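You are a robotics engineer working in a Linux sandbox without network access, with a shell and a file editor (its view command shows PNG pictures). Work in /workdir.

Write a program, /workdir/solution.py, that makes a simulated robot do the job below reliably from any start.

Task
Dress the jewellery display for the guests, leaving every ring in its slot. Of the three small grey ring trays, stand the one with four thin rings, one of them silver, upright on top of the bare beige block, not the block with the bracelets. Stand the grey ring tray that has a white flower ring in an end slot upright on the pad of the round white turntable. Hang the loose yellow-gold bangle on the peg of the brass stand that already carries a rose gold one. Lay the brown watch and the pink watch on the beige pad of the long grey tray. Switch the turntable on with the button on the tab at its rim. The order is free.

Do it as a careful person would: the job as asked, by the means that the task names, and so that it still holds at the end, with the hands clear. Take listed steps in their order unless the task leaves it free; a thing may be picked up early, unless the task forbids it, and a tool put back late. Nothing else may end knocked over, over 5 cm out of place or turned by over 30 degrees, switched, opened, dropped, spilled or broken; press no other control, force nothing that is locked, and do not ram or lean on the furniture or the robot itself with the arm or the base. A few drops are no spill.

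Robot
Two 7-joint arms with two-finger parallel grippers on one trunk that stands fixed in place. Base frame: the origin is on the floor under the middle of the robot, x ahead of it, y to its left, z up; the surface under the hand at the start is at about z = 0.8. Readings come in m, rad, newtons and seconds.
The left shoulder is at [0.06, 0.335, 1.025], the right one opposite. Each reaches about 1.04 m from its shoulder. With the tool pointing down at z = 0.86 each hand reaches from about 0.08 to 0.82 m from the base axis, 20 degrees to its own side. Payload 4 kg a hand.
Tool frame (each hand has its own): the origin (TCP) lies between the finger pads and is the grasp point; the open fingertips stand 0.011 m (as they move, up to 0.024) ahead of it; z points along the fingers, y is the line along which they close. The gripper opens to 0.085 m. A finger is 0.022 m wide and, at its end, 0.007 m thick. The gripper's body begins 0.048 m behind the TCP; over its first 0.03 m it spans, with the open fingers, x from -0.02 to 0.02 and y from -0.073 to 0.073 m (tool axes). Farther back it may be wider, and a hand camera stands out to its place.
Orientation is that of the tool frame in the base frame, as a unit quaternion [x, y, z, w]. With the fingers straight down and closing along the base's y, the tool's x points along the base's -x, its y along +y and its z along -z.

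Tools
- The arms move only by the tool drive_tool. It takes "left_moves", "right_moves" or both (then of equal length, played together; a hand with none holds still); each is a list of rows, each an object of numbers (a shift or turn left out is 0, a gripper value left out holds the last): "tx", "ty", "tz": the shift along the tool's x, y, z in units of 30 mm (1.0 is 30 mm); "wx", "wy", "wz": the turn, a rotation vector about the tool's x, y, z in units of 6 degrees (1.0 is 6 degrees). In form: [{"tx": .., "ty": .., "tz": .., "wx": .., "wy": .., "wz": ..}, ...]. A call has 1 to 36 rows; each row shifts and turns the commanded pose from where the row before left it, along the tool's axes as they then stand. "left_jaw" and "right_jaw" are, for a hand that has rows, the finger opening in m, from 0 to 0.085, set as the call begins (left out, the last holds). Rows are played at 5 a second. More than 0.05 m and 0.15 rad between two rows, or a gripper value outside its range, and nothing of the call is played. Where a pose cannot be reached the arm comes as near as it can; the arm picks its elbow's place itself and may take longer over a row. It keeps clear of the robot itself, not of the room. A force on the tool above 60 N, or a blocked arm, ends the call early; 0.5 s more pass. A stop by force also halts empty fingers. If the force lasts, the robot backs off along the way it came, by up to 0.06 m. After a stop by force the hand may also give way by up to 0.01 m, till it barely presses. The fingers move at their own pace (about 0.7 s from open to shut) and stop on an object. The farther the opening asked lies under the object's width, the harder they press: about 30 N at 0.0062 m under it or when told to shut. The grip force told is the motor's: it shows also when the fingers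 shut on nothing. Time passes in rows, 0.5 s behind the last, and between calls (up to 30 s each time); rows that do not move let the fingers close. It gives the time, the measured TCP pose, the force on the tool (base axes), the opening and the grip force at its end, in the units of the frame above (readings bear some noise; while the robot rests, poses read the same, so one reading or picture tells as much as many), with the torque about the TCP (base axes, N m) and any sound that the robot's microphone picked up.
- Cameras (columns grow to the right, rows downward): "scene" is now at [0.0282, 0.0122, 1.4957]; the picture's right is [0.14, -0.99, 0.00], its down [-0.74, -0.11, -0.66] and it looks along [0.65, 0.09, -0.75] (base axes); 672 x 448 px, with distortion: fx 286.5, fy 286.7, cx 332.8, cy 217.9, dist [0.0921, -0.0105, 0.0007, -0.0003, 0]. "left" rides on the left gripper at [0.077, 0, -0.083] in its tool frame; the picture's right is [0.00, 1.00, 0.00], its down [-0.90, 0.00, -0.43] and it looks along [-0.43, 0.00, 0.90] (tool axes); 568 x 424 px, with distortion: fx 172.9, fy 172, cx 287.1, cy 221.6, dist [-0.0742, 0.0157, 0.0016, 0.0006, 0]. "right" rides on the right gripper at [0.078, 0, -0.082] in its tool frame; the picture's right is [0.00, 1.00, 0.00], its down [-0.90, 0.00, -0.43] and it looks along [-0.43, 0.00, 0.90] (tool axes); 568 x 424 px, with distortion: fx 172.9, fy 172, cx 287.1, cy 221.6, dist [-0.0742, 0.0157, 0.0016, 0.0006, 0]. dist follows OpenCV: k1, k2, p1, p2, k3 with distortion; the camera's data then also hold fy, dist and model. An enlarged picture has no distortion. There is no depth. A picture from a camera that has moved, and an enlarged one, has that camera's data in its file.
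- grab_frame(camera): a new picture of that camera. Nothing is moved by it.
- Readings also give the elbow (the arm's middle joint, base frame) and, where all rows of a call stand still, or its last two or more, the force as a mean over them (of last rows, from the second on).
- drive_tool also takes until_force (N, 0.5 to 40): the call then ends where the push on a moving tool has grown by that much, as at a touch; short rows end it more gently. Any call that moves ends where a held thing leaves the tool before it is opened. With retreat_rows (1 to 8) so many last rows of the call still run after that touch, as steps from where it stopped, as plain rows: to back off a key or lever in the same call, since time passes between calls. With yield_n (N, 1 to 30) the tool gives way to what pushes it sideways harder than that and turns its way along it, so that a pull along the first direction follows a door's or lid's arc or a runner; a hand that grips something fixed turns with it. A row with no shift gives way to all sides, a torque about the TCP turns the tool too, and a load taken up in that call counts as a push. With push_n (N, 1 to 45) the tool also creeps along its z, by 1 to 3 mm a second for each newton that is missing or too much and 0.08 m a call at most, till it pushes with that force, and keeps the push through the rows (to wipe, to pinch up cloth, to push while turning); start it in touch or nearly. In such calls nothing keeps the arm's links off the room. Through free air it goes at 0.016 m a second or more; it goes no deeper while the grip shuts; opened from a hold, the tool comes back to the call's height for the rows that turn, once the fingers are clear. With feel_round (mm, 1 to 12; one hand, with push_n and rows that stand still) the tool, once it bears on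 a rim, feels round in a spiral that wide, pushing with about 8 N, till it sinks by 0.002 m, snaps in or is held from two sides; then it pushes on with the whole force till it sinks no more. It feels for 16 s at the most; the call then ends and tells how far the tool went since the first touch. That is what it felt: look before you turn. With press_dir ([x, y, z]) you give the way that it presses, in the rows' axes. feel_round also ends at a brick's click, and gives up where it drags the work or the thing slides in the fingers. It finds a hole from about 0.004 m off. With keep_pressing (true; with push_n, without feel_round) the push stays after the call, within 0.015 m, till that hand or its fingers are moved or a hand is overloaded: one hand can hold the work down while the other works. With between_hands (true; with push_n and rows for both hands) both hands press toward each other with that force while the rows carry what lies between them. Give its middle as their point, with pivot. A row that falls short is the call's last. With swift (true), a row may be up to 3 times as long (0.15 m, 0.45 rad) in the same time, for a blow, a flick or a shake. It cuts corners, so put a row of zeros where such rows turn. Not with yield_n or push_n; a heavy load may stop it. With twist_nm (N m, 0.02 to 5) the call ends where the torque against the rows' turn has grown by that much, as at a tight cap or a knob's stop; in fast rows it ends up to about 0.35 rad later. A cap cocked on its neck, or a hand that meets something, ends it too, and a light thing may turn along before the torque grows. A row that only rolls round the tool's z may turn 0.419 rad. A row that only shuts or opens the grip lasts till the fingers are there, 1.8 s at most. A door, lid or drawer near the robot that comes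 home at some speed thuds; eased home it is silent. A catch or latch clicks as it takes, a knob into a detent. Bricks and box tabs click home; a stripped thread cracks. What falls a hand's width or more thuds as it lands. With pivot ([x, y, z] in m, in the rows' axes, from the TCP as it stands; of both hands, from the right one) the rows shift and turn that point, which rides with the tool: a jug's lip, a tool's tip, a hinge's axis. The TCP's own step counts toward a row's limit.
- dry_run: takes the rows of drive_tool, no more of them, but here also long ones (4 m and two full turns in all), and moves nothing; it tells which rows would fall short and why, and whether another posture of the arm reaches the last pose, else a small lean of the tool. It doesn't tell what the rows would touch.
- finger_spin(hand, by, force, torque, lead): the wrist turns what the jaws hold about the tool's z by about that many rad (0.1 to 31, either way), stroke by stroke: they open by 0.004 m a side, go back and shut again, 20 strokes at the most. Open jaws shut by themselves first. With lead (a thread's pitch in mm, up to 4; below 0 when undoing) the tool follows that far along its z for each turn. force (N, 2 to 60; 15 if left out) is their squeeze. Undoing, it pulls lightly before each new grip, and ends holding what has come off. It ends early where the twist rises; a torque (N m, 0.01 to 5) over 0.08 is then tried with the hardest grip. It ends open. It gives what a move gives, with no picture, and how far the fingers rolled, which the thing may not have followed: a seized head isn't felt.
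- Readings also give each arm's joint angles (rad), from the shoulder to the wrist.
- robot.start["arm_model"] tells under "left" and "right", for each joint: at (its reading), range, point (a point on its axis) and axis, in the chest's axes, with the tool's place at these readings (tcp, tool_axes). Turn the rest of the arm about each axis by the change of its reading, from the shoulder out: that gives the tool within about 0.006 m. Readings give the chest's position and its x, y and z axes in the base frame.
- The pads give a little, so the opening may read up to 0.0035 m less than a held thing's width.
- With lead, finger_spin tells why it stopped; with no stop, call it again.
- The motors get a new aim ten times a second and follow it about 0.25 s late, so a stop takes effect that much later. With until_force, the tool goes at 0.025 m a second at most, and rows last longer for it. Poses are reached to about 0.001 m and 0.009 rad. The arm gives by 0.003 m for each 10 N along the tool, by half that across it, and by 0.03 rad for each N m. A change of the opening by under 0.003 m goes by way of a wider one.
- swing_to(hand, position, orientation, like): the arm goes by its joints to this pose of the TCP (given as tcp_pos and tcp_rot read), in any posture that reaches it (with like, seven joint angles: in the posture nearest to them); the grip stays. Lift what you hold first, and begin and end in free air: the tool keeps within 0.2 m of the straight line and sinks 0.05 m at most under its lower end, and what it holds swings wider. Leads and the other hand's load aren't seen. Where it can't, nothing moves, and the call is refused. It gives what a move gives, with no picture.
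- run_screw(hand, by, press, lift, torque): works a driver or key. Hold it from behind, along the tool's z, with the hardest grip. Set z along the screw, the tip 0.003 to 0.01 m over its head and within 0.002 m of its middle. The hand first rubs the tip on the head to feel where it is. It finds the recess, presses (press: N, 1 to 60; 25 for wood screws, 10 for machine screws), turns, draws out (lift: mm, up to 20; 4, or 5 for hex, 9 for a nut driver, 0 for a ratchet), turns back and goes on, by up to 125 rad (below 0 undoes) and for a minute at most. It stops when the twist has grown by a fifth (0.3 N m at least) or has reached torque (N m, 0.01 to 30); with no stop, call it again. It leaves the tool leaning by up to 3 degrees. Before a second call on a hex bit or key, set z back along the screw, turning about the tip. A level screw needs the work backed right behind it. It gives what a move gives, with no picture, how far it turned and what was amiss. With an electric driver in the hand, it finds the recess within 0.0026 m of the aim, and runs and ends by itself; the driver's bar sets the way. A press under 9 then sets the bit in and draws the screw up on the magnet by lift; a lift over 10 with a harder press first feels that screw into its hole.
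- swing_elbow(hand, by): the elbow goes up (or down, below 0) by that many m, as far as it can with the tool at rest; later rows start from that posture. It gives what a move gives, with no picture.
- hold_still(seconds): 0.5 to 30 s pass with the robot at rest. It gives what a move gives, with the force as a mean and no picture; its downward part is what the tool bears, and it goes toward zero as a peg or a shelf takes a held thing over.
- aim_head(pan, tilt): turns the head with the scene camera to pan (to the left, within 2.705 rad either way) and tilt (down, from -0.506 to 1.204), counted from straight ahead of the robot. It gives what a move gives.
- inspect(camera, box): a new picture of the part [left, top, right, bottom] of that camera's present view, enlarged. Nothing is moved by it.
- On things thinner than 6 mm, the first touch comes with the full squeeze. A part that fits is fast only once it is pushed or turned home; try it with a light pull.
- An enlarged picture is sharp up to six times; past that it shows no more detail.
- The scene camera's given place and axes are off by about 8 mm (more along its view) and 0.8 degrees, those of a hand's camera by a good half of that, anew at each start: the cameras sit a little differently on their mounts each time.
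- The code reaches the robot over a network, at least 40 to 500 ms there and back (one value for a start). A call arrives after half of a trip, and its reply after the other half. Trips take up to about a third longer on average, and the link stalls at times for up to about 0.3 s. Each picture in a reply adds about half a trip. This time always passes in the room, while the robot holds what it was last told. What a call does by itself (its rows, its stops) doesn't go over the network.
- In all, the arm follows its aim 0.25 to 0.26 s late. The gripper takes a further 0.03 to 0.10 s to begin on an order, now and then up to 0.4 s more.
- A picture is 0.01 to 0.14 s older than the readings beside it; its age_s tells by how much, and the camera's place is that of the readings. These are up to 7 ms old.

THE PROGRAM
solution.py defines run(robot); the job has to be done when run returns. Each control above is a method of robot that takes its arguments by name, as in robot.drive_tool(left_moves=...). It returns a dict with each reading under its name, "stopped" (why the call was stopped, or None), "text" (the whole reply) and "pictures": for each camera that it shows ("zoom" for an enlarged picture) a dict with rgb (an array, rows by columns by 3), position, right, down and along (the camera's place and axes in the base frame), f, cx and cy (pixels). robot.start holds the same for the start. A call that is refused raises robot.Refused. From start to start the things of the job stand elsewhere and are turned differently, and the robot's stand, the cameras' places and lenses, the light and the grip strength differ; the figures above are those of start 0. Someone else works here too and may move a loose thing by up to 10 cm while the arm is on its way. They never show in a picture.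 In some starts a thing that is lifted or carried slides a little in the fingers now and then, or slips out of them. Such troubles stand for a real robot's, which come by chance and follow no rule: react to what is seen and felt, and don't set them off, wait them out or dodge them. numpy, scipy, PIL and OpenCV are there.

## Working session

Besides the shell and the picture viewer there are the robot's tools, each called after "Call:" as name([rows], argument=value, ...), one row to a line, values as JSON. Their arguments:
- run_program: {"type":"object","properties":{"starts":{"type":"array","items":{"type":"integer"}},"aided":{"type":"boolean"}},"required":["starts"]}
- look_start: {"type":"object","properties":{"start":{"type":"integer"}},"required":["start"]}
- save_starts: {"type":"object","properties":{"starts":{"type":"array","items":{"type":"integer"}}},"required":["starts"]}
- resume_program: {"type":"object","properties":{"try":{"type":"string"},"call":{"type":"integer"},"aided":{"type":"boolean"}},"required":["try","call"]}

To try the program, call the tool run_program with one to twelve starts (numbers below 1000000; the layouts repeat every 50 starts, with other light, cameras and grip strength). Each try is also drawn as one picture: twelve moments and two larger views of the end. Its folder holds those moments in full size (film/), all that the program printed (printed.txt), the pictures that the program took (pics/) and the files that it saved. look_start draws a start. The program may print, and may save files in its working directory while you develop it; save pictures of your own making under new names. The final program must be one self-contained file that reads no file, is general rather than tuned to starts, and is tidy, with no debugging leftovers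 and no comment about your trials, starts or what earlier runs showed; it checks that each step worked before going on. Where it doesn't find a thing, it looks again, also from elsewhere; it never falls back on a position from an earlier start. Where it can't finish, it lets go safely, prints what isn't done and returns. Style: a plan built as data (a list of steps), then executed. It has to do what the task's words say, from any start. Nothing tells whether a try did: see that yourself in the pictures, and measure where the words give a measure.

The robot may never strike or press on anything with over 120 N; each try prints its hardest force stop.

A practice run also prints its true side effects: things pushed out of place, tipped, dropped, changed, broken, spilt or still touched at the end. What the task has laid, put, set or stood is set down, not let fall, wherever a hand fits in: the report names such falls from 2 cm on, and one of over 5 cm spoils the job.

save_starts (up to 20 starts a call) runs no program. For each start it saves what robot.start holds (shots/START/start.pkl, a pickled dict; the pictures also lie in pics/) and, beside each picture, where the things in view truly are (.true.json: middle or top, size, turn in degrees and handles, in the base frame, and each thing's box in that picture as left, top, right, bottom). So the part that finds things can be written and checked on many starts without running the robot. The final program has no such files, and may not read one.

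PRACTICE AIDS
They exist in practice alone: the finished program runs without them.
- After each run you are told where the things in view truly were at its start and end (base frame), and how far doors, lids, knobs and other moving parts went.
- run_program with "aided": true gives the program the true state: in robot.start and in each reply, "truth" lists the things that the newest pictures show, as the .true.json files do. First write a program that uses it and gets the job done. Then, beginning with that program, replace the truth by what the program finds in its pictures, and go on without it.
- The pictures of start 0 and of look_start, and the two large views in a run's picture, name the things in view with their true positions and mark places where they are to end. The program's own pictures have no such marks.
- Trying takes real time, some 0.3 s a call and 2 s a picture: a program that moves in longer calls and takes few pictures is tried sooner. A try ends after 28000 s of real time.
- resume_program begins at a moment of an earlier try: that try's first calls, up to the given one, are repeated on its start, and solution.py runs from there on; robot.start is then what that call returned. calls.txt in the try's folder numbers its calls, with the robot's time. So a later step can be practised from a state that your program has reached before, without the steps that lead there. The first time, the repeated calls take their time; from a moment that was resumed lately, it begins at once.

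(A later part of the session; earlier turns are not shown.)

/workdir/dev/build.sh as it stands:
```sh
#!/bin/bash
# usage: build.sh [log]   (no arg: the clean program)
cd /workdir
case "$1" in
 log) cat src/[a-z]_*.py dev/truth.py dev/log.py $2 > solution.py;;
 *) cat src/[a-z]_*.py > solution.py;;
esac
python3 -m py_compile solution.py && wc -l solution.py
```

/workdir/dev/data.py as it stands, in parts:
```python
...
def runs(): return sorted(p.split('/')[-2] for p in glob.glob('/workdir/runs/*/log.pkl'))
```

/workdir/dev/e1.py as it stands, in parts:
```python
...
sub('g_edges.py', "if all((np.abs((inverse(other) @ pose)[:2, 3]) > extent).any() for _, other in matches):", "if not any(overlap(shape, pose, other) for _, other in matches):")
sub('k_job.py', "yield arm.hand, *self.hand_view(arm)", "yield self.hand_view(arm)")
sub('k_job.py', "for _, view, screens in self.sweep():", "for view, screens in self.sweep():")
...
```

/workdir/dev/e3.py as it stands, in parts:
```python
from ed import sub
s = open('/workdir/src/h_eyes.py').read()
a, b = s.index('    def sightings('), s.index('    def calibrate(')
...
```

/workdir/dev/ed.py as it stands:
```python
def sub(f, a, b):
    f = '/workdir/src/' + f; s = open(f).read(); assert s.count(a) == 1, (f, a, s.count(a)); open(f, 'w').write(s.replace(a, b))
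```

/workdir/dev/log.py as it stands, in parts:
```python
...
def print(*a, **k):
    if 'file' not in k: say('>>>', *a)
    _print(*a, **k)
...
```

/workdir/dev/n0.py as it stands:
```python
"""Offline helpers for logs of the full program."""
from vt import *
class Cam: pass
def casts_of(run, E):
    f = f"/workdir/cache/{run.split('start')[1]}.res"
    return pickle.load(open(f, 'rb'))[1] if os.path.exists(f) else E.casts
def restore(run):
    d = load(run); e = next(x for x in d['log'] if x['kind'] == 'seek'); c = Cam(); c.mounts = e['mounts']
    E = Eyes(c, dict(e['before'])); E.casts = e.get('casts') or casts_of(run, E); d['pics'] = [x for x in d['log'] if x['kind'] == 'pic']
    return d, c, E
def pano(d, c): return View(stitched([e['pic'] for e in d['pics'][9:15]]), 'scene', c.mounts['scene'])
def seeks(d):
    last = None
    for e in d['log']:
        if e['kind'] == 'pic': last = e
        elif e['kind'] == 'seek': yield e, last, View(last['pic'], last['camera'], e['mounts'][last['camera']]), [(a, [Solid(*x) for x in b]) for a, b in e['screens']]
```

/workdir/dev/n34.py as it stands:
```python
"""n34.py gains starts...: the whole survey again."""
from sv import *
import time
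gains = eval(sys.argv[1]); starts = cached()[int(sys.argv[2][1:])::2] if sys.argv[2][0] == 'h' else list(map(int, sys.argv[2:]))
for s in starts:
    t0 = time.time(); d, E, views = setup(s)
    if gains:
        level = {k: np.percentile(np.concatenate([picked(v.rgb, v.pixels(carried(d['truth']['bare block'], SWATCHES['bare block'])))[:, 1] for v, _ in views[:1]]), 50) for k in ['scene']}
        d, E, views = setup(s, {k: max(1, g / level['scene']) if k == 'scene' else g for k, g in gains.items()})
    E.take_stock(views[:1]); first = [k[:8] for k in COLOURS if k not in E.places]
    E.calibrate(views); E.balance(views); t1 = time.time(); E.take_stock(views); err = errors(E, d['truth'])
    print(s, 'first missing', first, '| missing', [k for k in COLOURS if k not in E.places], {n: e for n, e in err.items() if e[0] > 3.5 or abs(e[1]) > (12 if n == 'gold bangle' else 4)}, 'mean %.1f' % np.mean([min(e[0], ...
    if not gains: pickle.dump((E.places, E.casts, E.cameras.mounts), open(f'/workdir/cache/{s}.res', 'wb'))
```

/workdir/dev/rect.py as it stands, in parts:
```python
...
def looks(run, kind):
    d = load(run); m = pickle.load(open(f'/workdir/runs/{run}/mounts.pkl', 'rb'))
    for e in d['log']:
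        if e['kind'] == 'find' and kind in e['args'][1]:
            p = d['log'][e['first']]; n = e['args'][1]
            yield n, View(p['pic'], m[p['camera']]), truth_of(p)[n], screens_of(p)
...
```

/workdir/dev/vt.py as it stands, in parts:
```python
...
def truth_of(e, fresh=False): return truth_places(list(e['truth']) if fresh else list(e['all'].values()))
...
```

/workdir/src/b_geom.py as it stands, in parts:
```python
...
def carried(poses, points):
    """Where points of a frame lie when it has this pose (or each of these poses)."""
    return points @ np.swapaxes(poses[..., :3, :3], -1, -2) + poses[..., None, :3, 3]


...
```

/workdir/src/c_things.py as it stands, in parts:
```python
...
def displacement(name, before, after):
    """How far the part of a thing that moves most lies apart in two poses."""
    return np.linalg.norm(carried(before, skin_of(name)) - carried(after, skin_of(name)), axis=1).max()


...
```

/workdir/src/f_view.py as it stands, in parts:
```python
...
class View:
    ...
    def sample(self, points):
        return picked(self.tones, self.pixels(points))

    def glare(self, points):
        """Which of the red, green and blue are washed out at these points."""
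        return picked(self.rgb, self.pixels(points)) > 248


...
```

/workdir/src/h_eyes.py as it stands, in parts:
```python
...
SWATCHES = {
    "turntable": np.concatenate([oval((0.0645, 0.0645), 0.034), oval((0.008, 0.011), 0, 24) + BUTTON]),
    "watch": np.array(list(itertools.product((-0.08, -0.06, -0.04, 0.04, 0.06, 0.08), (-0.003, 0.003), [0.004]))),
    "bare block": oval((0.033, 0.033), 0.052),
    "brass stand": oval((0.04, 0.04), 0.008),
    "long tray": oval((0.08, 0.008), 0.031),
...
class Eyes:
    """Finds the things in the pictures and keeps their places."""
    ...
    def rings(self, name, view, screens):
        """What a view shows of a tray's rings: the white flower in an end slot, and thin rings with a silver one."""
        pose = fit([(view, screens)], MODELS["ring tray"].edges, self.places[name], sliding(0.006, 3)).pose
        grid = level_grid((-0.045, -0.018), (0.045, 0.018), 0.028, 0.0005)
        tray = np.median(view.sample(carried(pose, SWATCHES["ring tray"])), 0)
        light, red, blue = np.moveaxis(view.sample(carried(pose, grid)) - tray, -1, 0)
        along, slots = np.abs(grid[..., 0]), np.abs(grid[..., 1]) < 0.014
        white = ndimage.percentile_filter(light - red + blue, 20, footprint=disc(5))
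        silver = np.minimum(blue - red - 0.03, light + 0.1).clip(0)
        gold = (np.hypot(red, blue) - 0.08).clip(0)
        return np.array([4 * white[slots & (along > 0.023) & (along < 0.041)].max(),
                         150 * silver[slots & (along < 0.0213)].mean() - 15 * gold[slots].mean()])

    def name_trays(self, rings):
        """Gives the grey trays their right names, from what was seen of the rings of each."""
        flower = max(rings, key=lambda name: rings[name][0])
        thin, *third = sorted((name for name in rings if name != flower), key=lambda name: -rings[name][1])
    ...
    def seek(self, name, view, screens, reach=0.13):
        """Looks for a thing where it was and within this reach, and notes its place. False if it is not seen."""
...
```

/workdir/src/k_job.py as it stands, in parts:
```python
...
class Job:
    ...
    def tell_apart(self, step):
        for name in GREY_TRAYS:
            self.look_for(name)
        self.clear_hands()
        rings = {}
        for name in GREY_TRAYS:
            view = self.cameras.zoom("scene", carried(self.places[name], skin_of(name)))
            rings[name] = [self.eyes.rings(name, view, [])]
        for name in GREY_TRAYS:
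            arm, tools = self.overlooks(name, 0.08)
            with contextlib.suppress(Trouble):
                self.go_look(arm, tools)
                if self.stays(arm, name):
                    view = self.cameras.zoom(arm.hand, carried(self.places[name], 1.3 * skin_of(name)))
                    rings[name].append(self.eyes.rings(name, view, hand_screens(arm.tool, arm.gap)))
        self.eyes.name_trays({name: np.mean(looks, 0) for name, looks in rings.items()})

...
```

```bash
cd /workdir/dev; export OMP_NUM_THREADS=1 OPENBLAS_NUM_THREADS=1; cat > e4.py <<'EOF'
from ed import sub
sub('h_eyes.py', '''        """What a view shows of a tray's rings: the white flower in an end slot, and thin rings with a silver one."""''',
'''        """How clearly a view shows a tray's white flower in an end slot and its thin rings with a silver one,
        and how far that can be trusted."""''')
sub('h_eyes.py', '''        tray = np.median(view.sample(carried(pose, SWATCHES["ring tray"])), 0)
        light, red, blue = np.moveaxis(view.sample(carried(pose, grid)) - tray, -1, 0)''', '''        rim = carried(pose, SWATCHES["ring tray"])
        light, red, blue = np.moveaxis(view.sample(carried(pose, grid)) - np.median(view.sample(rim), 0), -1, 0)''')
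sub('h_eyes.py', '''        return np.array([4 * white[slots & (along > 0.023) & (along < 0.041)].max(),
                         150 * silver[slots & (along < 0.0213)].mean() - 15 * gold[slots].mean()])

    def name_trays(self, rings):
        """Gives the grey trays their right names, from what was seen of the rings of each."""
''', '''        return (4 * white[slots & (along > 0.023) & (along < 0.041)].max(),
                150 * silver[slots & (along < 0.0213)].mean() - 15 * gold[slots].mean(),
                max(0.02, 1 - 2.5 * view.glare(rim).mean()))

    def name_trays(self, looks):
        """Gives the grey trays their right names, from the looks at the rings of each."""
        rings = {name: np.average(each, 0, [trust for *_, trust in each]) for name, each in looks.items()}
''')
sub('k_job.py', '''        rings = {}
''', '''        looks = {}
''')
sub('k_job.py', 'rings[name] = [self', 'looks[name] = [self')
sub('k_job.py', 'rings[name].append(', 'looks[name].append(')
sub('k_job.py', 'self.eyes.name_trays({name: np.mean(looks, 0) for name, looks in rings.items()})', 'self.eyes.name_trays(looks)')
EOF
python3 e4.py; cat stress.py | head -50; cat /tmp/a0.txt; grep -h -B1 -A4 DRAG ../runs/0{15,16,17,18,28}_*/trace.txt | cut -c1-150 | head -70
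```

```text
"""stress.py seed count: the planner on shuffled layouts."""
from vt import *
import json,types,time
rng=np.random.default_rng(int(sys.argv[1])); L=[]
for s in range(20):
    things=sum((json.load(open(f'/workdir/shots/{s}/pics/000_{c}.true.json'))['things'] for c in ('scene','left','right')),[])
    P=truth_places(things)
    if 'bracelet block' not in P: P['bracelet block']=shifted(P['long tray'][0,3]-0.195,P['long tray'][1,3]-0.056,0.801)@turned('z',90)
    b=P['bracelet block'][:2,3]
    for n,o in (('third ring tray',(-0.073,-0.243,0)),('plinth',(0.03,-0.37,90)),('green ring tray',(0.247,-0.155,90)),('pink ring tray',(0.247,-0.26,90))):
        P.setdefault(n,shifted(b[0]+o[0],b[1]+o[1],0.801)@turned('z',o[2]))
    L.append(P)
MOV=['turntable','bare block','brass stand','gold bangle','thin ring tray','flower ring tray','brown watch','pink watch']
if sys.argv[2]=='gaps':
    for n in MOV:
        print(n,np.round(sorted(clearance(carried(P[n],skin_of(n)),P,[n]) for P in L if n in P)[:6],3),np.round([f([P[n][:2,3] for P in L if n in P],0) for f in (np.min,np.max)],2).tolist())
    sys.exit()
st=pickle.load(open('/workdir/shots/0/start.pkl','rb')); rb=types.SimpleNamespace(start=st); arms=[Arm(rb,dict(st),h) for h in SIDE]
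only=sys.argv[3] if len(sys.argv)>3 else ''
for k in range(int(sys.argv[2])):
    P={n:p for n,p in L[rng.integers(20)].items() if n not in MOV}
    for n in MOV:
        for _ in range(300):
            Q=[l[n] for l in L if n in l]; q=Q[rng.integers(len(Q))]; p=shifted(*q[:2,3]+rng.normal(0,0.03,2),q[2,3])@turned('z',heading(q)+rng.normal(0,25) if n=='turntable' else rng.uniform(0,360))
            pts=carried(p,skin_of(n))
            if pts[:,0].min()>0.2 and pts[:,0].max()<0.93 and clearance(pts,P)>0.015 and min(clearance(carried(o,skin_of(m)),{n:p}) for m,o in P.items())>0.015: break
        P[n]=p
    pl=Planner(P); out=[]
    for step in PLACINGS:
        if only not in step.thing: continue
        t0=time.time()
        try:
            arm,g,w=pl.choose(step,arms); pk=P[step.thing]@g.tool
            out.append(f'{step.thing[:5]} {g.cost+w.cost:.0f} {time.time()-t0:.0f}s'+(' NOAPPROACH' if pl.route(arm,arm.rest,backed_off(pk),OPEN) is None else ''))
            P[step.thing]=w.poses[-1] if step.action!='hang' else hanging(P['brass stand'],0.025)
        except Trouble:
            pickle.dump(dict(P),open(f'/tmp/none_{sys.argv[1]}_{k}_{step.thing[:4]}.pkl','wb'))
            out.append(f"{step.thing[:5]} NONE {time.time()-t0:.0f}s {np.round(P[step.thing][:2,3],2)} {heading(P[step.thing]):.0f} -> {np.round(P[step.target][:2,3],2)} {heading(P[step.target]):.0f}")
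    if not only:
        try:
            arm,g=pl.choose_touch('turntable',arms); out.append('btn'+(' NOAPPROACH' if pl.route(arm,arm.rest,backed_off(P['turntable']@g.tool),OPEN) is None else ''))
        except Trouble: out.append('btn NONE')
    print(k,' | '.join(out),flush=True)
0 first missing [] | missing [] {} mean 1.0 t 24 17
2 first missing [] | missing [] {} mean 1.0 t 21 24
4 first missing [] | missing [] {} mean 1.0 t 26 23
6 first missing [] | missing [] {'gold bangle': (1.7, 17)} mean 1.2 t 22 21
 442.1 seek thin ring tray left pic 9 ok [-0.4 -1.4 -0. ] 1
 442.1 DRAG thin ring tray left [0.696 0.136 0.847] 0 [-0.005 -0.03 ]
 452.8 stop call 21 left 1.5 [0.6958, 0.1355, 0.8454] [-0.8, 0.3, 1.4] 0.0 stopped in row 10 (left hand): the force on the tool changed by as much as 
 468.2 TRUTH moved knot ring tray [0.713 0.088 0.811] [0.71  0.061 0.811]
 468.2 seek thin ring tray scene pic 10 ok [ 0.1 -0.5 -0. ] 0
 468.2 >>> tray dragged [-0.003 -0.028] 1.1766667912403648
--
 156.9 seek gold bangle right pic 2 ok [-0.4 -0.3  0.5] -1
 156.9 DRAG gold bangle right [ 0.416 -0.337  0.827] 0 [0.046 0.039]
 183.0 TRUTH moved gold bangle [ 0.416 -0.337  0.803] [ 0.448 -0.313  0.803]
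 183.0 seek gold bangle scene pic 3 ok [ 0.3 -0.3  0.5] -0
 183.0 >>> dragged gold bangle [0.031 0.024] -3.6310642949960723
 183.0 seek pink watch scene pic 4 ok [-0.5 -0.3  0.5] 1
 188.6 seek pink watch left pic 5 ok [ 0.1 -0.2  0.5] 1
 188.6 DRAG pink watch left [0.281 0.325 0.838] 10 [0.1 0. ]
 210.8 TRUTH moved pink watch [0.285 0.325 0.805] [0.379 0.308 0.805]
 210.8 seek pink watch scene pic 6 ok [-1.  -0.8  0.5] 0
 210.8 >>> dragged pink watch [ 0.094 -0.017] -0.330787028717225
--
 196.7 seek brown watch left pic 34 ok [-0.1 -1.3  0.5] 1
 196.7 DRAG brown watch left [0.731 0.3   0.836] 0 [-0.03   0.052]
 208.0 stop call 93 left 1.5 [0.7305, 0.2991, 0.8345] [-0.6, -0.2, 1.6] 0.0 stopped in row 9 (left hand): the force on the tool changed by as much as 
 223.5 TRUTH moved brown watch [0.731 0.301 0.805] [0.702 0.351 0.806]
 223.5 seek brown watch scene pic 35 ok [-3.1 -1.1 -0.5] -0
 223.5 choose brown watch left g62 w0 lean 40/40
--
 279.8 seek brown watch left pic 42 ok [ 0.  -1.6 -0.5] 0
 279.8 DRAG brown watch left [0.731 0.319 0.836] 0 [-0.028 -0.01 ]
 290.4 stop call 138 left 1.5 [0.7305, 0.3189, 0.8349] [-0.4, -0.9, -0.3] 0.0001 stopped in row 9 (left hand): the force on the tool changed by as muc
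 304.1 TRUTH moved brown watch [0.731 0.321 0.806] [0.704 0.31  0.805]
 304.1 seek brown watch scene pic 43 ok [-2.3 -0.7  0.5] -0
 304.1 choose brown watch left g62 w0 lean 40/40
--
 215.2 seek brown watch left pic 39 ok [-0.5 -0.5 -0.5] 0
 215.2 DRAG brown watch left [0.776 0.301 0.838] 10 [-0.05   0.087]
 226.8 stop call 118 left 1.5 [0.7755, 0.3005, 0.836] [-0.2, -0.6, 0.7] 0.0 stopped in row 14 (left hand): the force on the tool changed by as much as
 244.4 TRUTH moved brown watch [0.773 0.299 0.806] [0.724 0.385 0.805]
 244.4 seek brown watch scene pic 40 ok [-3.  -1.9  0.5] -1
 244.4 choose brown watch left g56 w84 lean 30/36
--
 377.5 seek thin ring tray right pic 56 ok [108.6 -69.6  -0. ] 36 BIG
 377.5 DRAG thin ring tray right [ 0.878 -0.137  0.849] 30 [-0.05  -0.087]
 388.7 stop call 203 right 1.5 [0.8781, -0.1367, 0.8479] [0.4, 0.2, -0.1] 0.0 stopped in row 11 (right hand): the force on the tool changed by as much
 407.7 TRUTH moved knot ring tray [ 0.772 -0.015  0.811] [ 0.765 -0.026  0.811]
 407.7 TRUTH moved brown watch [0.836 0.223 0.837] [0.837 0.199 0.837]
 407.7 TRUTH moved watch tray pad [0.813 0.224 0.832] [0.814 0.202 0.832]
--
 414.9 seek thin ring tray right pic 58 ok [ 87.  -87.8  -0. ] 35 BIG
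 414.9 DRAG thin ring tray right [ 0.845 -0.166  0.849] 30 [-0.077 -0.064]
 425.9 stop call 218 right 1.5 [0.8467, -0.1651, 0.8485] [-0.4, 0.9, 1.4] 0.0001 stopped in row 14 (right hand): the force on the tool changed by as m
 446.0 TRUTH moved knot ring tray [ 0.765 -0.026  0.811] [ 0.744 -0.042  0.811]
 446.0 TRUTH moved brown watch [0.837 0.199 0.837] [0.834 0.174 0.837]
 446.0 TRUTH moved watch tray pad [0.814 0.202 0.832] [0.812 0.179 0.832]
```

```bash
cd /workdir/dev; export OMP_NUM_THREADS=1 OPENBLAS_NUM_THREADS=1
python3 n34.py {} h1 > /tmp/a1.txt; cat /tmp/a0.txt /tmp/a1.txt | cut -c1-150
```

```text
Still running in the background as job /tmp/bash_jobs.1000/556c77aad206 (pid 11178).
```

```bash
cd /workdir/dev; export OMP_NUM_THREADS=1 OPENBLAS_NUM_THREADS=1; cat /tmp/a0.txt /tmp/a1.txt | wc -l; cat /tmp/a0.txt /tmp/a1.txt | grep -v "first missing \[\] | missing \[\] {} mean" | cut -c1-170; cat > n39.py <<'EOF'
"""n39.py part runs...: replays every logged seek with the present code; prints what differs from before."""
from n0 import *
rs = sorted(sum((glob.glob('/workdir/runs/' + g) for g in sys.argv[2:]), []))[int(sys.argv[1])::2]; n = 0
for r in rs:
    d, c, E = restore(r.split('/')[-1])
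    for k, (e, p, v, sc) in enumerate(seeks(d)):
        name = e['name']
        if k > 60 or (k % 2 and name != 'gold bangle'): continue
        E.places = dict(e['before']); ok = E.seek(name, v, sc, e['reach']); T = truth_of(p).get(name); n += 1
        mid = np.array([[0, 0, 0.003]]); err = lambda P: round(1000 * np.linalg.norm(carried(P[name], mid) - carried(T, mid)), 1) if T is not None and name in P else None
        if ok != e['result'] or (ok and displacement(name, E.places[name], e['places'][name]) > 0.004):
            print(r[-11:], round(p['state']['time']), p['camera'], name, 'now', ok, err(E.places), 'was', e['result'], err(e['places']), flush=True)
print(n, 'seeks')
EOF
(python3 n39.py 0 '025_*' '026_*' '028_*' > /tmp/b0.txt & python3 n39.py 1 '025_*' '026_*' '028_*' > /tmp/b1.txt; wait); cat /tmp/b0.txt /tmp/b1.txt
```

```text
43
6 first missing [] | missing [] {'gold bangle': (1.7, 17)} mean 1.2 t 22 21
20 first missing ['bracelet'] | missing [] {} mean 0.9 t 30 22
56 first missing ['bracelet'] | missing [] {} mean 1.2 t 32 23
63 first missing ['bracelet'] | missing [] {} mean 1.0 t 33 24
3 first missing ['bracelet'] | missing [] {'brass stand': (7.8, 1)} mean 1.4 t 28 23
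11 first missing [] | missing [] {'gold bangle': (4.3, -3)} mean 2.4 t 31 23
13 first missing [] | missing [] {'gold bangle': (2.1, 18)} mean 1.1 t 23 22
025_start20 526 right gold bangle now True 3.0 was False 2.1
383 seeks
355 seeks
```

```bash
cd /workdir; dev/build.sh log
```

```text
1822 solution.py
```

Call:
run_program(starts=[64,168,122,126,165,105,121,59], aided=true)

```text
start 64: the program ran to its end; ended at 559 s after 298 calls; force stops 0; side effects: none; picture: runs/032_start64/film.png
truly, at the start (base frame, m): knot ring tray middle [0.772, -0.015, 0.811], turned -36.0 degrees; small block top top [0.264, -0.017, 0.852], turned -48.0 degrees; shell ring tray middle [0.48, 0.123, 0.811], turned 161.0 degrees; turntable pad top [0.36, -0.18, 0.834], turned -90.0 degrees; gold bangle middle [0.321, -0.486, 0.803], turned -117.0 degrees; bangle stand peg top [0.519, -0.259, 0.953], turned 31.0 degrees; brown watch middle [0.423, 0.336, 0.805], turned -60.0 degrees; watch tray pad top [0.813, 0.224, 0.832], turned -90.0 degrees; pink watch middle [0.285, 0.312, 0.805], turned 92.0 degrees; turntable switch middle [0.279, -0.18, 0.816], slid to -0.0 (shut 0.0, open 0.002); round rose gold bangle middle [0.503, -0.234, 0.922], turned 31.0 degrees; brass bangle stand middle [0.512, -0.248, 0.878], turned 31.0 degrees; turntable plate middle [0.36, -0.18, 0.831], turned to 0.0 degrees (shut 0.0, open 360.0); display turntable middle [0.348, -0.18, 0.813], turned -90.0 degrees; frosted rose bangle middle [0.637, -0.182, 0.817], turned -87.0 degrees; silver bangle middle [0.662, -0.193, 0.82], turned -65.0 degrees
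truly, at the end (base frame, m): knot ring tray middle [0.263, -0.018, 0.863], turned 39.0 degrees; small block top top [0.264, -0.017, 0.852], turned -48.0 degrees; shell ring tray middle [0.359, -0.179, 0.845], turned -127.0 degrees; turntable pad top [0.36, -0.18, 0.834], turned -37.0 degrees; gold bangle middle [0.524, -0.267, 0.924], turned -7.0 degrees; bangle stand peg top [0.519, -0.26, 0.953], turned 31.0 degrees; brown watch middle [0.837, 0.222, 0.837], turned 90.0 degrees; watch tray pad top [0.813, 0.223, 0.832], turned -90.0 degrees; pink watch middle [0.779, 0.222, 0.837], turned -89.0 degrees; turntable switch middle [0.279, -0.18, 0.816], slid to -0.0 (shut 0.0, open 0.002); green ring dish middle [0.55, 0.64, 0.809], turned -90.0 degrees; guarantee card middle [0.55, -0.602, 0.8], turned -90.0 degrees; scale tare key middle [0.498, 0.764, 0.819], slid to -0.0 (shut 0.0, open 0.002); terminal clear key middle [0.501, -0.776, 0.827], slid to -0.0 (shut 0.0, open 0.002); pink gift card middle [0.53, -0.685, 0.8], turned -2.0 degrees; terminal seven key middle [0.522, -0.776, 0.827], slid to -0.0 (shut 0.0, open 0.002)
truly, parts that move: turntable switch slides from 0 (shut) to 2 (open) mm: -0 at the start, -0 to 1 on the way, -0 at the end; turntable plate turns from 0 (shut) to 360 (open) degrees: 0 at the start, 0 to 274 on the way, 274 at the end; terminal clear key slides from 0 (shut) to 2 (open) mm: -0 at the start, -0 to -0 on the way, -0 at the end; scale tare key slides from 0 (shut) to 2 (open) mm: -0 at the start, -0 to -0 on the way, -0 at the end; terminal seven key slides from 0 (shut) to 2 (open) mm: -0 at the start, -0 to -0 on the way, -0 at the end; cleaning drawer slides from 0 (shut) to 280 (open) mm: 0 at the start, 0 to 0 on the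 way, 0 at the end; pink ring box lid turns from 0 (shut) to 100 (open) degrees: -0 at the start, -0 to -0 on the way, -0 at the end; packing drawer slides from 0 (shut) to 280 (open) mm: 0 at the start, 0 to 0 on the way, 0 at the end
Trouble with 'hang the gold bangle': the gold bangle has slipped out of the fingers.

start 168: the program ran to its end; ended at 556 s after 273 calls; force stops 0; side effects: none; picture: runs/032_start168/film.png
truly, at the start (base frame, m): knot ring tray middle [0.655, 0.083, 0.811], turned 7.0 degrees; small block top top [0.334, 0.064, 0.852], turned -116.0 degrees; shell ring tray middle [0.566, 0.068, 0.811], turned -142.0 degrees; turntable pad top [0.3, -0.145, 0.834], turned -52.0 degrees; gold bangle middle [0.496, -0.216, 0.804], turned -157.0 degrees; bangle stand peg top [0.522, -0.458, 0.952], turned 34.0 degrees; brown watch middle [0.506, 0.285, 0.806], turned -104.0 degrees; watch tray pad top [0.788, 0.284, 0.832], turned 100.0 degrees; pink watch middle [0.322, 0.218, 0.805], turned 164.0 degrees; turntable switch middle [0.236, -0.195, 0.816], slid to -0.0 (shut 0.0, open 0.002); round rose gold bangle middle [0.505, -0.433, 0.922], turned 34.0 degrees; rose gold marquise ring middle [0.545, 0.096, 0.82], turned -142.0 degrees; small display block middle [0.334, 0.064, 0.826], turned -118.0 degrees; brass bangle stand middle [0.515, -0.447, 0.877], turned 34.0 degrees; silver butterfly bracelet chain middle [0.636, 0.181, 0.846]; turntable plate middle [0.3, -0.145, 0.831], turned to 0.0 degrees (shut 0.0, open 360.0)
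truly, at the end (base frame, m): knot ring tray middle [0.334, 0.064, 0.863], turned -29.0 degrees; small block top top [0.334, 0.064, 0.852], turned -116.0 degrees; shell ring tray middle [0.298, -0.146, 0.845], turned -7.0 degrees; turntable pad top [0.3, -0.145, 0.834], turned 36.0 degrees; gold bangle middle [0.519, -0.453, 0.922], turned 179.0 degrees; bangle stand peg top [0.522, -0.458, 0.952], turned 34.0 degrees; brown watch middle [0.814, 0.288, 0.837], turned -80.0 degrees; watch tray pad top [0.788, 0.284, 0.832], turned 100.0 degrees; pink watch middle [0.751, 0.279, 0.837], turned -80.0 degrees; turntable switch middle [0.236, -0.195, 0.816], slid to -0.0 (shut 0.0, open 0.002); round rose gold bangle middle [0.505, -0.433, 0.922], turned 34.0 degrees; terminal clear key middle [0.501, -0.726, 0.827], slid to -0.0 (shut 0.0, open 0.002); brass bangle stand middle [0.515, -0.447, 0.877], turned 34.0 degrees; terminal zero key middle [0.501, -0.75, 0.827], slid to -0.0 (shut 0.0, open 0.002); terminal seven key middle [0.522, -0.726, 0.827], slid to -0.0 (shut 0.0, open 0.002); pink gift card middle [0.53, -0.635, 0.8], turned -2.0 degrees
truly, parts that move: turntable switch slides from 0 (shut) to 2 (open) mm: -0 at the start, -0 to 1 on the way, -0 at the end; turntable plate turns from 0 (shut) to 360 (open) degrees: 0 at the start, -1.1 to 287.7 on the way, 287.7 at the end; pink ring box lid turns from 0 (shut) to 100 (open) degrees: -0 at the start, -0 to -0 on the way, -0 at the end; terminal clear key slides from 0 (shut) to 2 (open) mm: -0 at the start, -0 to -0 on the way, -0 at the end; terminal zero key slides from 0 (shut) to 2 (open) mm: -0 at the start, -0 to -0 on the way, -0 at the end; terminal seven key slides from 0 (shut) to 2 (open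) mm: -0 at the start, -0 to -0 on the way, -0 at the end; cleaning drawer slides from 0 (shut) to 280 (open) mm: 0 at the start, 0 to 0 on the way, 0 at the end; packing drawer slides from 0 (shut) to 280 (open) mm: 0 at the start, 0 to 0 on the way, 0 at the end

start 122: the program ran to its end; ended at 537 s after 277 calls; force stops 0; side effects: none; picture: runs/032_start122/film.png
truly, at the start (base frame, m): knot ring tray middle [0.816, 0.025, 0.811], turned 159.0 degrees; small block top top [0.311, -0.014, 0.852], turned 92.0 degrees; shell ring tray middle [0.507, 0.025, 0.811], turned -2.0 degrees; turntable pad top [0.493, -0.134, 0.835], turned -93.0 degrees; gold bangle middle [0.316, -0.408, 0.803], turned -69.0 degrees; bangle stand peg top [0.505, -0.323, 0.952], turned -56.0 degrees; brown watch middle [0.435, 0.292, 0.805], turned 88.0 degrees; watch tray pad top [0.887, 0.295, 0.832], turned -94.0 degrees; pink watch middle [0.318, 0.44, 0.805], turned -72.0 degrees; turntable switch middle [0.412, -0.13, 0.816], slid to -0.0 (shut 0.0, open 0.002); round rose gold bangle middle [0.531, -0.307, 0.922], turned -56.0 degrees; brass bangle stand middle [0.517, -0.316, 0.878], turned -56.0 degrees; turntable plate middle [0.493, -0.134, 0.832], turned to 0.0 degrees (shut 0.0, open 360.0); display turntable middle [0.481, -0.134, 0.814], turned -93.0 degrees; frosted rose bangle middle [0.687, -0.132, 0.817], turned -87.0 degrees; grey bangle plinth middle [0.7, -0.154, 0.808], turned -88.0 degrees
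truly, at the end (base frame, m): knot ring tray middle [0.311, -0.012, 0.863], turned -135.0 degrees; small block top top [0.311, -0.014, 0.852], turned 92.0 degrees; shell ring tray middle [0.495, -0.136, 0.846], turned 72.0 degrees; turntable pad top [0.493, -0.134, 0.835], turned -18.0 degrees; gold bangle middle [0.508, -0.321, 0.924], turned 120.0 degrees; bangle stand peg top [0.505, -0.323, 0.952], turned -56.0 degrees; brown watch middle [0.914, 0.293, 0.837], turned 87.0 degrees; watch tray pad top [0.887, 0.295, 0.832], turned -94.0 degrees; pink watch middle [0.854, 0.297, 0.837], turned -94.0 degrees; turntable switch middle [0.412, -0.13, 0.816], slid to -0.0 (shut 0.0, open 0.002); round rose gold bangle middle [0.531, -0.307, 0.922], turned -56.0 degrees; terminal clear key middle [0.551, -0.726, 0.827], slid to -0.0 (shut 0.0, open 0.002); terminal zero key middle [0.551, -0.75, 0.827], slid to -0.0 (shut 0.0, open 0.002); terminal seven key middle [0.572, -0.726, 0.827], slid to -0.0 (shut 0.0, open 0.002); pink gift card middle [0.58, -0.635, 0.8], turned -2.0 degrees; terminal enter key middle [0.551, -0.774, 0.827], slid to -0.0 (shut 0.0, open 0.002)
truly, parts that move: turntable switch slides from 0 (shut) to 2 (open) mm: -0 at the start, -0 to 0.9 on the way, -0 at the end; turntable plate turns from 0 (shut) to 360 (open) degrees: 0 at the start, -0.1 to 292.6 on the way, 292.6 at the end; terminal clear key slides from 0 (shut) to 2 (open) mm: -0 at the start, -0 to -0 on the way, -0 at the end; terminal zero key slides from 0 (shut) to 2 (open) mm: -0 at the start, -0 to -0 on the way, -0 at the end; terminal seven key slides from 0 (shut) to 2 (open) mm: -0 at the start, -0 to -0 on the way, -0 at the end; terminal enter key slides from 0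 (shut) to 2 (open) mm: -0 at the start, -0 to -0 on the way, -0 at the end; cleaning drawer slides from 0 (shut) to 280 (open) mm: 0 at the start, 0 to 0 on the way, 0 at the end; pink ring box lid turns from 0 (shut) to 100 (open) degrees: -0 at the start, -0 to -0 on the way, -0 at the end

start 126: the program ran to its end; ended at 532 s after 263 calls; force stops 0; side effects: none; picture: runs/032_start126/film.png
truly, at the start (base frame, m): knot ring tray middle [0.576, 0.303, 0.811], turned 174.0 degrees; small block top top [0.372, 0.121, 0.852], turned -11.0 degrees; shell ring tray middle [0.712, 0.06, 0.811], turned 165.0 degrees; turntable pad top [0.344, -0.066, 0.834], turned -44.0 degrees; gold bangle middle [0.386, -0.384, 0.803], turned -106.0 degrees; bangle stand peg top [0.766, -0.242, 0.953], turned -106.0 degrees; brown watch middle [0.45, 0.31, 0.805], turned -90.0 degrees; watch tray pad top [0.863, 0.324, 0.832], turned -90.0 degrees; pink watch middle [0.351, 0.37, 0.805], turned -74.0 degrees; turntable switch middle [0.288, -0.124, 0.816], slid to -0.0 (shut 0.0, open 0.002); small display block middle [0.372, 0.121, 0.826], turned -13.0 degrees; turntable plate middle [0.344, -0.066, 0.831], turned to 0.0 degrees (shut 0.0, open 360.0); display turntable middle [0.336, -0.075, 0.813], turned -44.0 degrees; bracelet display block middle [0.668, 0.268, 0.827], turned -90.0 degrees; wreath ring tray middle [0.595, 0.025, 0.811], turned -91.0 degrees
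truly, at the end (base frame, m): knot ring tray middle [0.371, 0.122, 0.863], turned 167.0 degrees; small block top top [0.372, 0.121, 0.852], turned -11.0 degrees; shell ring tray middle [0.345, -0.063, 0.845], turned -161.0 degrees; turntable pad top [0.344, -0.066, 0.834], turned 63.0 degrees; gold bangle middle [0.757, -0.239, 0.924], turned -85.0 degrees; bangle stand peg top [0.766, -0.242, 0.953], turned -106.0 degrees; brown watch middle [0.882, 0.324, 0.837], turned -90.0 degrees; watch tray pad top [0.863, 0.324, 0.832], turned -90.0 degrees; pink watch middle [0.83, 0.325, 0.837], turned -89.0 degrees; turntable switch middle [0.288, -0.124, 0.816], slid to -0.0 (shut 0.0, open 0.002); terminal clear key middle [0.551, -0.676, 0.827], slid to -0.0 (shut 0.0, open 0.002); terminal zero key middle [0.551, -0.7, 0.827], slid to -0.0 (shut 0.0, open 0.002); terminal seven key middle [0.572, -0.676, 0.827], slid to -0.0 (shut 0.0, open 0.002); terminal enter key middle [0.551, -0.724, 0.827], slid to -0.0 (shut 0.0, open 0.002); terminal eight key middle [0.572, -0.7, 0.827], slid to -0.0 (shut 0.0, open 0.002); terminal four key middle [0.593, -0.676, 0.827], slid to -0.0 (shut 0.0, open 0.002)
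truly, parts that move: turntable switch slides from 0 (shut) to 2 (open) mm: -0 at the start, -0 to 0.9 on the way, -0 at the end; turntable plate turns from 0 (shut) to 360 (open) degrees: 0 at the start, 0 to 291.2 on the way, 291.2 at the end; terminal clear key slides from 0 (shut) to 2 (open) mm: -0 at the start, -0 to -0 on the way, -0 at the end; terminal zero key slides from 0 (shut) to 2 (open) mm: -0 at the start, -0 to -0 on the way, -0 at the end; terminal seven key slides from 0 (shut) to 2 (open) mm: -0 at the start, -0 to -0 on the way, -0 at the end; terminal enter key slides from 0 (shut) to 2 (open) mm: -0 at the start, -0 to -0 on the way, -0 at the end; terminal eight key slides from 0 (shut) to 2 (open) mm: -0 at the start, -0 to -0 on the way, -0 at the end; terminal four key slides from 0 (shut) to 2 (open) mm: -0 at the start, -0 to -0 on the way, -0 at the end

start 165: the program ran to its end; ended at 511 s after 273 calls; force stops 0; side effects: none; picture: runs/032_start165/film.png
truly, at the start (base frame, m): knot ring tray middle [0.501, 0.169, 0.811], turned -4.0 degrees; small block top top [0.32, 0.058, 0.852], turned -37.0 degrees; shell ring tray middle [0.537, 0.042, 0.811], turned -90.0 degrees; turntable pad top [0.359, -0.146, 0.834], turned -117.0 degrees; gold bangle middle [0.534, -0.39, 0.803], turned -86.0 degrees; bangle stand peg top [0.336, -0.467, 0.952], turned -116.0 degrees; brown watch middle [0.503, 0.398, 0.805], turned -61.0 degrees; watch tray pad top [0.813, 0.274, 0.832], turned -90.0 degrees; pink watch middle [0.273, 0.281, 0.805], turned 60.0 degrees; turntable switch middle [0.287, -0.11, 0.816], slid to -0.0 (shut 0.0, open 0.002); turntable plate middle [0.359, -0.146, 0.831], turned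 to 0.0 degrees (shut 0.0, open 360.0); small display block middle [0.32, 0.058, 0.826], turned -39.0 degrees; display turntable middle [0.348, -0.141, 0.813], turned -117.0 degrees; bracelet display block middle [0.618, 0.218, 0.827], turned -90.0 degrees; round rose gold bangle middle [0.363, -0.481, 0.922], turned -116.0 degrees; wreath ring tray middle [0.545, -0.025, 0.811], turned -91.0 degrees
truly, at the end (base frame, m): knot ring tray middle [0.32, 0.057, 0.863], turned -39.0 degrees; small block top top [0.32, 0.058, 0.852], turned -37.0 degrees; shell ring tray middle [0.358, -0.146, 0.845], turned -47.0 degrees; turntable pad top [0.359, -0.146, 0.834], turned -92.0 degrees; gold bangle middle [0.345, -0.472, 0.922], turned -18.0 degrees; bangle stand peg top [0.336, -0.467, 0.952], turned -116.0 degrees; brown watch middle [0.836, 0.267, 0.837], turned 89.0 degrees; watch tray pad top [0.813, 0.274, 0.832], turned -90.0 degrees; pink watch middle [0.78, 0.269, 0.837], turned -90.0 degrees; turntable switch middle [0.287, -0.11, 0.816], slid to -0.0 (shut 0.0, open 0.002); round rose gold bangle middle [0.363, -0.48, 0.922], turned -116.0 degrees; brass bangle stand middle [0.347, -0.473, 0.877], turned -116.0 degrees; terminal clear key middle [0.501, -0.726, 0.827], slid to -0.0 (shut 0.0, open 0.002); terminal zero key middle [0.501, -0.75, 0.827], slid to -0.0 (shut 0.0, open 0.002); terminal seven key middle [0.522, -0.726, 0.827], slid to -0.0 (shut 0.0, open 0.002); pink gift card middle [0.53, -0.635, 0.8], turned -2.0 degrees
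truly, parts that move: turntable switch slides from 0 (shut) to 2 (open) mm: -0 at the start, -0 to 1 on the way, -0 at the end; turntable plate turns from 0 (shut) to 360 (open) degrees: 0 at the start, 0 to 264.6 on the way, 264.6 at the end; terminal clear key slides from 0 (shut) to 2 (open) mm: -0 at the start, -0 to -0 on the way, -0 at the end; terminal zero key slides from 0 (shut) to 2 (open) mm: -0 at the start, -0 to -0 on the way, -0 at the end; terminal seven key slides from 0 (shut) to 2 (open) mm: -0 at the start, -0 to -0 on the way, -0 at the end; cleaning drawer slides from 0 (shut) to 280 (open) mm: 0 at the start, 0 to 0 on the way, 0 at the end; pink ring box lid turns from 0 (shut) to 100 (open) degrees: -0 at the start, -0 to -0 on the way, -0 at the end; packing drawer slides from 0 (shut) to 280 (open) mm: 0 at the start, 0 to 0 on the way, 0 at the end

start 105: the program ran to its end; ended at 496 s after 267 calls; force stops 0; side effects: none; picture: runs/032_start105/film.png
truly, at the start (base frame, m): knot ring tray middle [0.754, 0.107, 0.811], turned -123.0 degrees; small block top top [0.417, 0.08, 0.852], turned -170.0 degrees; shell ring tray middle [0.51, 0.291, 0.811], turned -35.0 degrees; turntable pad top [0.412, -0.151, 0.834], turned -46.0 degrees; gold bangle middle [0.243, -0.235, 0.803], turned -165.0 degrees; bangle stand peg top [0.497, -0.353, 0.952], turned 88.0 degrees; brown watch middle [0.501, 0.472, 0.805], turned -173.0 degrees; watch tray pad top [0.813, 0.324, 0.832], turned -90.0 degrees; pink watch middle [0.287, 0.474, 0.805], turned 111.0 degrees; turntable switch middle [0.354, -0.207, 0.816], slid to -0.0 (shut 0.0, open 0.002); turntable plate middle [0.412, -0.151, 0.831], turned to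 0.0 degrees (shut 0.0, open 360.0); display turntable middle [0.403, -0.16, 0.813], turned -46.0 degrees; round rose gold bangle middle [0.467, -0.352, 0.922], turned 88.0 degrees; small display block middle [0.417, 0.08, 0.826], turned -172.0 degrees; wreath ring tray middle [0.545, 0.025, 0.811], turned -91.0 degrees; frosted rose bangle middle [0.637, -0.082, 0.817], turned -87.0 degrees
truly, at the end (base frame, m): knot ring tray middle [0.416, 0.082, 0.863], turned -172.0 degrees; small block top top [0.417, 0.08, 0.852], turned -170.0 degrees; shell ring tray middle [0.412, -0.152, 0.845], turned -30.0 degrees; turntable pad top [0.412, -0.151, 0.834], turned 15.0 degrees; gold bangle middle [0.491, -0.352, 0.922], turned 33.0 degrees; bangle stand peg top [0.497, -0.353, 0.952], turned 88.0 degrees; brown watch middle [0.834, 0.324, 0.837], turned -90.0 degrees; watch tray pad top [0.813, 0.324, 0.832], turned -90.0 degrees; pink watch middle [0.78, 0.324, 0.837], turned 90.0 degrees; turntable switch middle [0.354, -0.207, 0.816], slid to -0.0 (shut 0.0, open 0.002); round rose gold bangle middle [0.467, -0.352, 0.922], turned 88.0 degrees; terminal clear key middle [0.501, -0.676, 0.827], slid to -0.0 (shut 0.0, open 0.002); terminal zero key middle [0.501, -0.7, 0.827], slid to -0.0 (shut 0.0, open 0.002); terminal seven key middle [0.522, -0.676, 0.827], slid to -0.0 (shut 0.0, open 0.002); terminal enter key middle [0.501, -0.724, 0.827], slid to -0.0 (shut 0.0, open 0.002); terminal eight key middle [0.522, -0.7, 0.827], slid to -0.0 (shut 0.0, open 0.002)
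truly, parts that move: turntable switch slides from 0 (shut) to 2 (open) mm: -0 at the start, -0 to 0.9 on the way, -0 at the end; turntable plate turns from 0 (shut) to 360 (open) degrees: 0 at the start, 0 to 266.5 on the way, 266.5 at the end; terminal clear key slides from 0 (shut) to 2 (open) mm: -0 at the start, -0 to -0 on the way, -0 at the end; terminal zero key slides from 0 (shut) to 2 (open) mm: -0 at the start, -0 to -0 on the way, -0 at the end; terminal seven key slides from 0 (shut) to 2 (open) mm: -0 at the start, -0 to -0 on the way, -0 at the end; terminal enter key slides from 0 (shut) to 2 (open) mm: -0 at the start, -0 to -0 on the way, -0 at the end; terminal eight key slides from 0 (shut) to 2 (open) mm: -0 at the start, -0 to -0 on the way, -0 at the end; pink ring box lid turns from 0 (shut) to 100 (open) degrees: -0 at the start, -0 to -0 on the way, -0 at the end

start 121: the program ran to its end; ended at 545 s after 283 calls; force stops 0; side effects: none; picture: runs/032_start121/film.png
truly, at the start (base frame, m): knot ring tray middle [0.445, 0.014, 0.811], turned 162.0 degrees; small block top top [0.305, 0.069, 0.852], turned 169.0 degrees; shell ring tray middle [0.555, 0.105, 0.811], turned -125.0 degrees; turntable pad top [0.334, -0.177, 0.834], turned -22.0 degrees; gold bangle middle [0.35, -0.417, 0.803], turned 131.0 degrees; bangle stand peg top [0.508, -0.363, 0.952], turned -17.0 degrees; brown watch middle [0.428, 0.329, 0.805], turned 70.0 degrees; watch tray pad top [0.761, 0.245, 0.832], turned -98.0 degrees; pink watch middle [0.278, 0.368, 0.805], turned -111.0 degrees; turntable switch middle [0.304, -0.252, 0.816], slid to -0.0 (shut 0.0, open 0.002); round rose gold bangle middle [0.517, -0.334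, 0.922], turned -18.0 degrees; turntable plate middle [0.334, -0.177, 0.831], turned to 0.0 degrees (shut 0.0, open 360.0); display turntable middle [0.329, -0.188, 0.813], turned -22.0 degrees; small display block middle [0.305, 0.069, 0.826], turned 166.0 degrees; brass bangle stand middle [0.512, -0.35, 0.878], turned -17.0 degrees; wreath ring tray middle [0.545, -0.025, 0.811], turned -91.0 degrees
truly, at the end (base frame, m): knot ring tray middle [0.305, 0.069, 0.863], turned 166.0 degrees; small block top top [0.305, 0.069, 0.852], turned 169.0 degrees; shell ring tray middle [0.332, -0.179, 0.845], turned -39.0 degrees; turntable pad top [0.334, -0.177, 0.834], turned 52.0 degrees; gold bangle middle [0.514, -0.346, 0.922], turned -12.0 degrees; bangle stand peg top [0.508, -0.363, 0.952], turned -17.0 degrees; brown watch middle [0.783, 0.242, 0.837], turned 81.0 degrees; watch tray pad top [0.761, 0.245, 0.832], turned -98.0 degrees; pink watch middle [0.726, 0.249, 0.837], turned -98.0 degrees; turntable switch middle [0.304, -0.252, 0.816], slid to -0.0 (shut 0.0, open 0.002); round rose gold bangle middle [0.519, -0.331, 0.922], turned -16.0 degrees; terminal clear key middle [0.501, -0.726, 0.827], slid to -0.0 (shut 0.0, open 0.002); terminal zero key middle [0.501, -0.75, 0.827], slid to -0.0 (shut 0.0, open 0.002); terminal seven key middle [0.522, -0.726, 0.827], slid to -0.0 (shut 0.0, open 0.002); pink gift card middle [0.53, -0.635, 0.8], turned -2.0 degrees; terminal eight key middle [0.522, -0.75, 0.827], slid to -0.0 (shut 0.0, open 0.002)
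truly, parts that move: turntable switch slides from 0 (shut) to 2 (open) mm: -0 at the start, -0 to 0.9 on the way, -0 at the end; turntable plate turns from 0 (shut) to 360 (open) degrees: 0 at the start, 0 to 277.6 on the way, 277.6 at the end; terminal clear key slides from 0 (shut) to 2 (open) mm: -0 at the start, -0 to -0 on the way, -0 at the end; terminal zero key slides from 0 (shut) to 2 (open) mm: -0 at the start, -0 to -0 on the way, -0 at the end; terminal seven key slides from 0 (shut) to 2 (open) mm: -0 at the start, -0 to -0 on the way, -0 at the end; cleaning drawer slides from 0 (shut) to 280 (open) mm: 0 at the start, 0 to 0 on the way, 0 at the end; pink ring box lid turns from 0 (shut) to 100 (open) degrees: -0 at the start, -0 to -0 on the way, -0 at the end; terminal eight key slides from 0 (shut) to 2 (open) mm: -0 at the start, -0 to -0 on the way, -0 at the end
Trouble with 'hang the gold bangle': the gold bangle has slipped out of the fingers.

start 59: the program ran to its end; ended at 576 s after 266 calls; force stops 0; side effects: none; picture: runs/032_start59/film.png
truly, at the start (base frame, m): knot ring tray middle [0.461, 0.165, 0.811], turned -79.0 degrees; small block top top [0.265, 0.135, 0.852], turned -6.0 degrees; shell ring tray middle [0.697, 0.047, 0.811], turned 30.0 degrees; turntable pad top [0.326, -0.034, 0.834], turned -121.0 degrees; gold bangle middle [0.323, -0.258, 0.803], turned 124.0 degrees; bangle stand peg top [0.55, -0.328, 0.952], turned -103.0 degrees; brown watch middle [0.412, 0.385, 0.805], turned -80.0 degrees; watch tray pad top [0.813, 0.324, 0.832], turned -90.0 degrees; pink watch middle [0.513, 0.372, 0.806], turned 99.0 degrees; turntable switch middle [0.256, 0.007, 0.816], slid to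 -0.0 (shut 0.0, open 0.002); rose gold butterfly bracelet chain middle [0.599, 0.23, 0.844]; turntable plate middle [0.326, -0.034, 0.831], turned to 0.0 degrees (shut 0.0, open 360.0); bracelet display block middle [0.618, 0.268, 0.827], turned -90.0 degrees; round rose gold bangle middle [0.579, -0.335, 0.922], turned -103.0 degrees; display turntable middle [0.316, -0.028, 0.813], turned -121.0 degrees; wreath ring tray middle [0.545, 0.025, 0.811], turned -91.0 degrees
truly, at the end (base frame, m): knot ring tray middle [0.264, 0.135, 0.863], turned -99.0 degrees; small block top top [0.265, 0.135, 0.852], turned -6.0 degrees; shell ring tray middle [0.328, -0.034, 0.845], turned 124.0 degrees; turntable pad top [0.326, -0.034, 0.834], turned 34.0 degrees; gold bangle middle [0.541, -0.327, 0.924], turned -136.0 degrees; bangle stand peg top [0.55, -0.328, 0.952], turned -103.0 degrees; brown watch middle [0.832, 0.323, 0.837], turned -90.0 degrees; watch tray pad top [0.813, 0.324, 0.832], turned -90.0 degrees; pink watch middle [0.775, 0.324, 0.837], turned 90.0 degrees; turntable switch middle [0.256, 0.007, 0.816], slid to -0.0 (shut 0.0, open 0.002); terminal clear key middle [0.501, -0.676, 0.827], slid to -0.0 (shut 0.0, open 0.002); terminal zero key middle [0.501, -0.7, 0.827], slid to -0.0 (shut 0.0, open 0.002); terminal seven key middle [0.522, -0.676, 0.827], slid to -0.0 (shut 0.0, open 0.002); terminal enter key middle [0.501, -0.724, 0.827], slid to -0.0 (shut 0.0, open 0.002); terminal eight key middle [0.522, -0.7, 0.827], slid to -0.0 (shut 0.0, open 0.002); terminal four key middle [0.543, -0.676, 0.827], slid to -0.0 (shut 0.0, open 0.002)
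truly, parts that move: turntable switch slides from 0 (shut) to 2 (open) mm: -0 at the start, -0 to 1 on the way, -0 at the end; turntable plate turns from 0 (shut) to 360 (open) degrees: 0 at the start, -0.1 to 325.7 on the way, 325.7 at the end; terminal clear key slides from 0 (shut) to 2 (open) mm: -0 at the start, -0 to -0 on the way, -0 at the end; terminal zero key slides from 0 (shut) to 2 (open) mm: -0 at the start, -0 to -0 on the way, -0 at the end; terminal seven key slides from 0 (shut) to 2 (open) mm: -0 at the start, -0 to -0 on the way, -0 at the end; terminal enter key slides from 0 (shut) to 2 (open) mm: -0 at the start, -0 to -0 on the way, -0 at the end; terminal eight key slides from 0 (shut) to 2 (open) mm: -0 at the start, -0 to -0 on the way, -0 at the end; terminal four key slides from 0 (shut) to 2 (open) mm: -0 at the start, -0 to -0 on the way, -0 at the end
```

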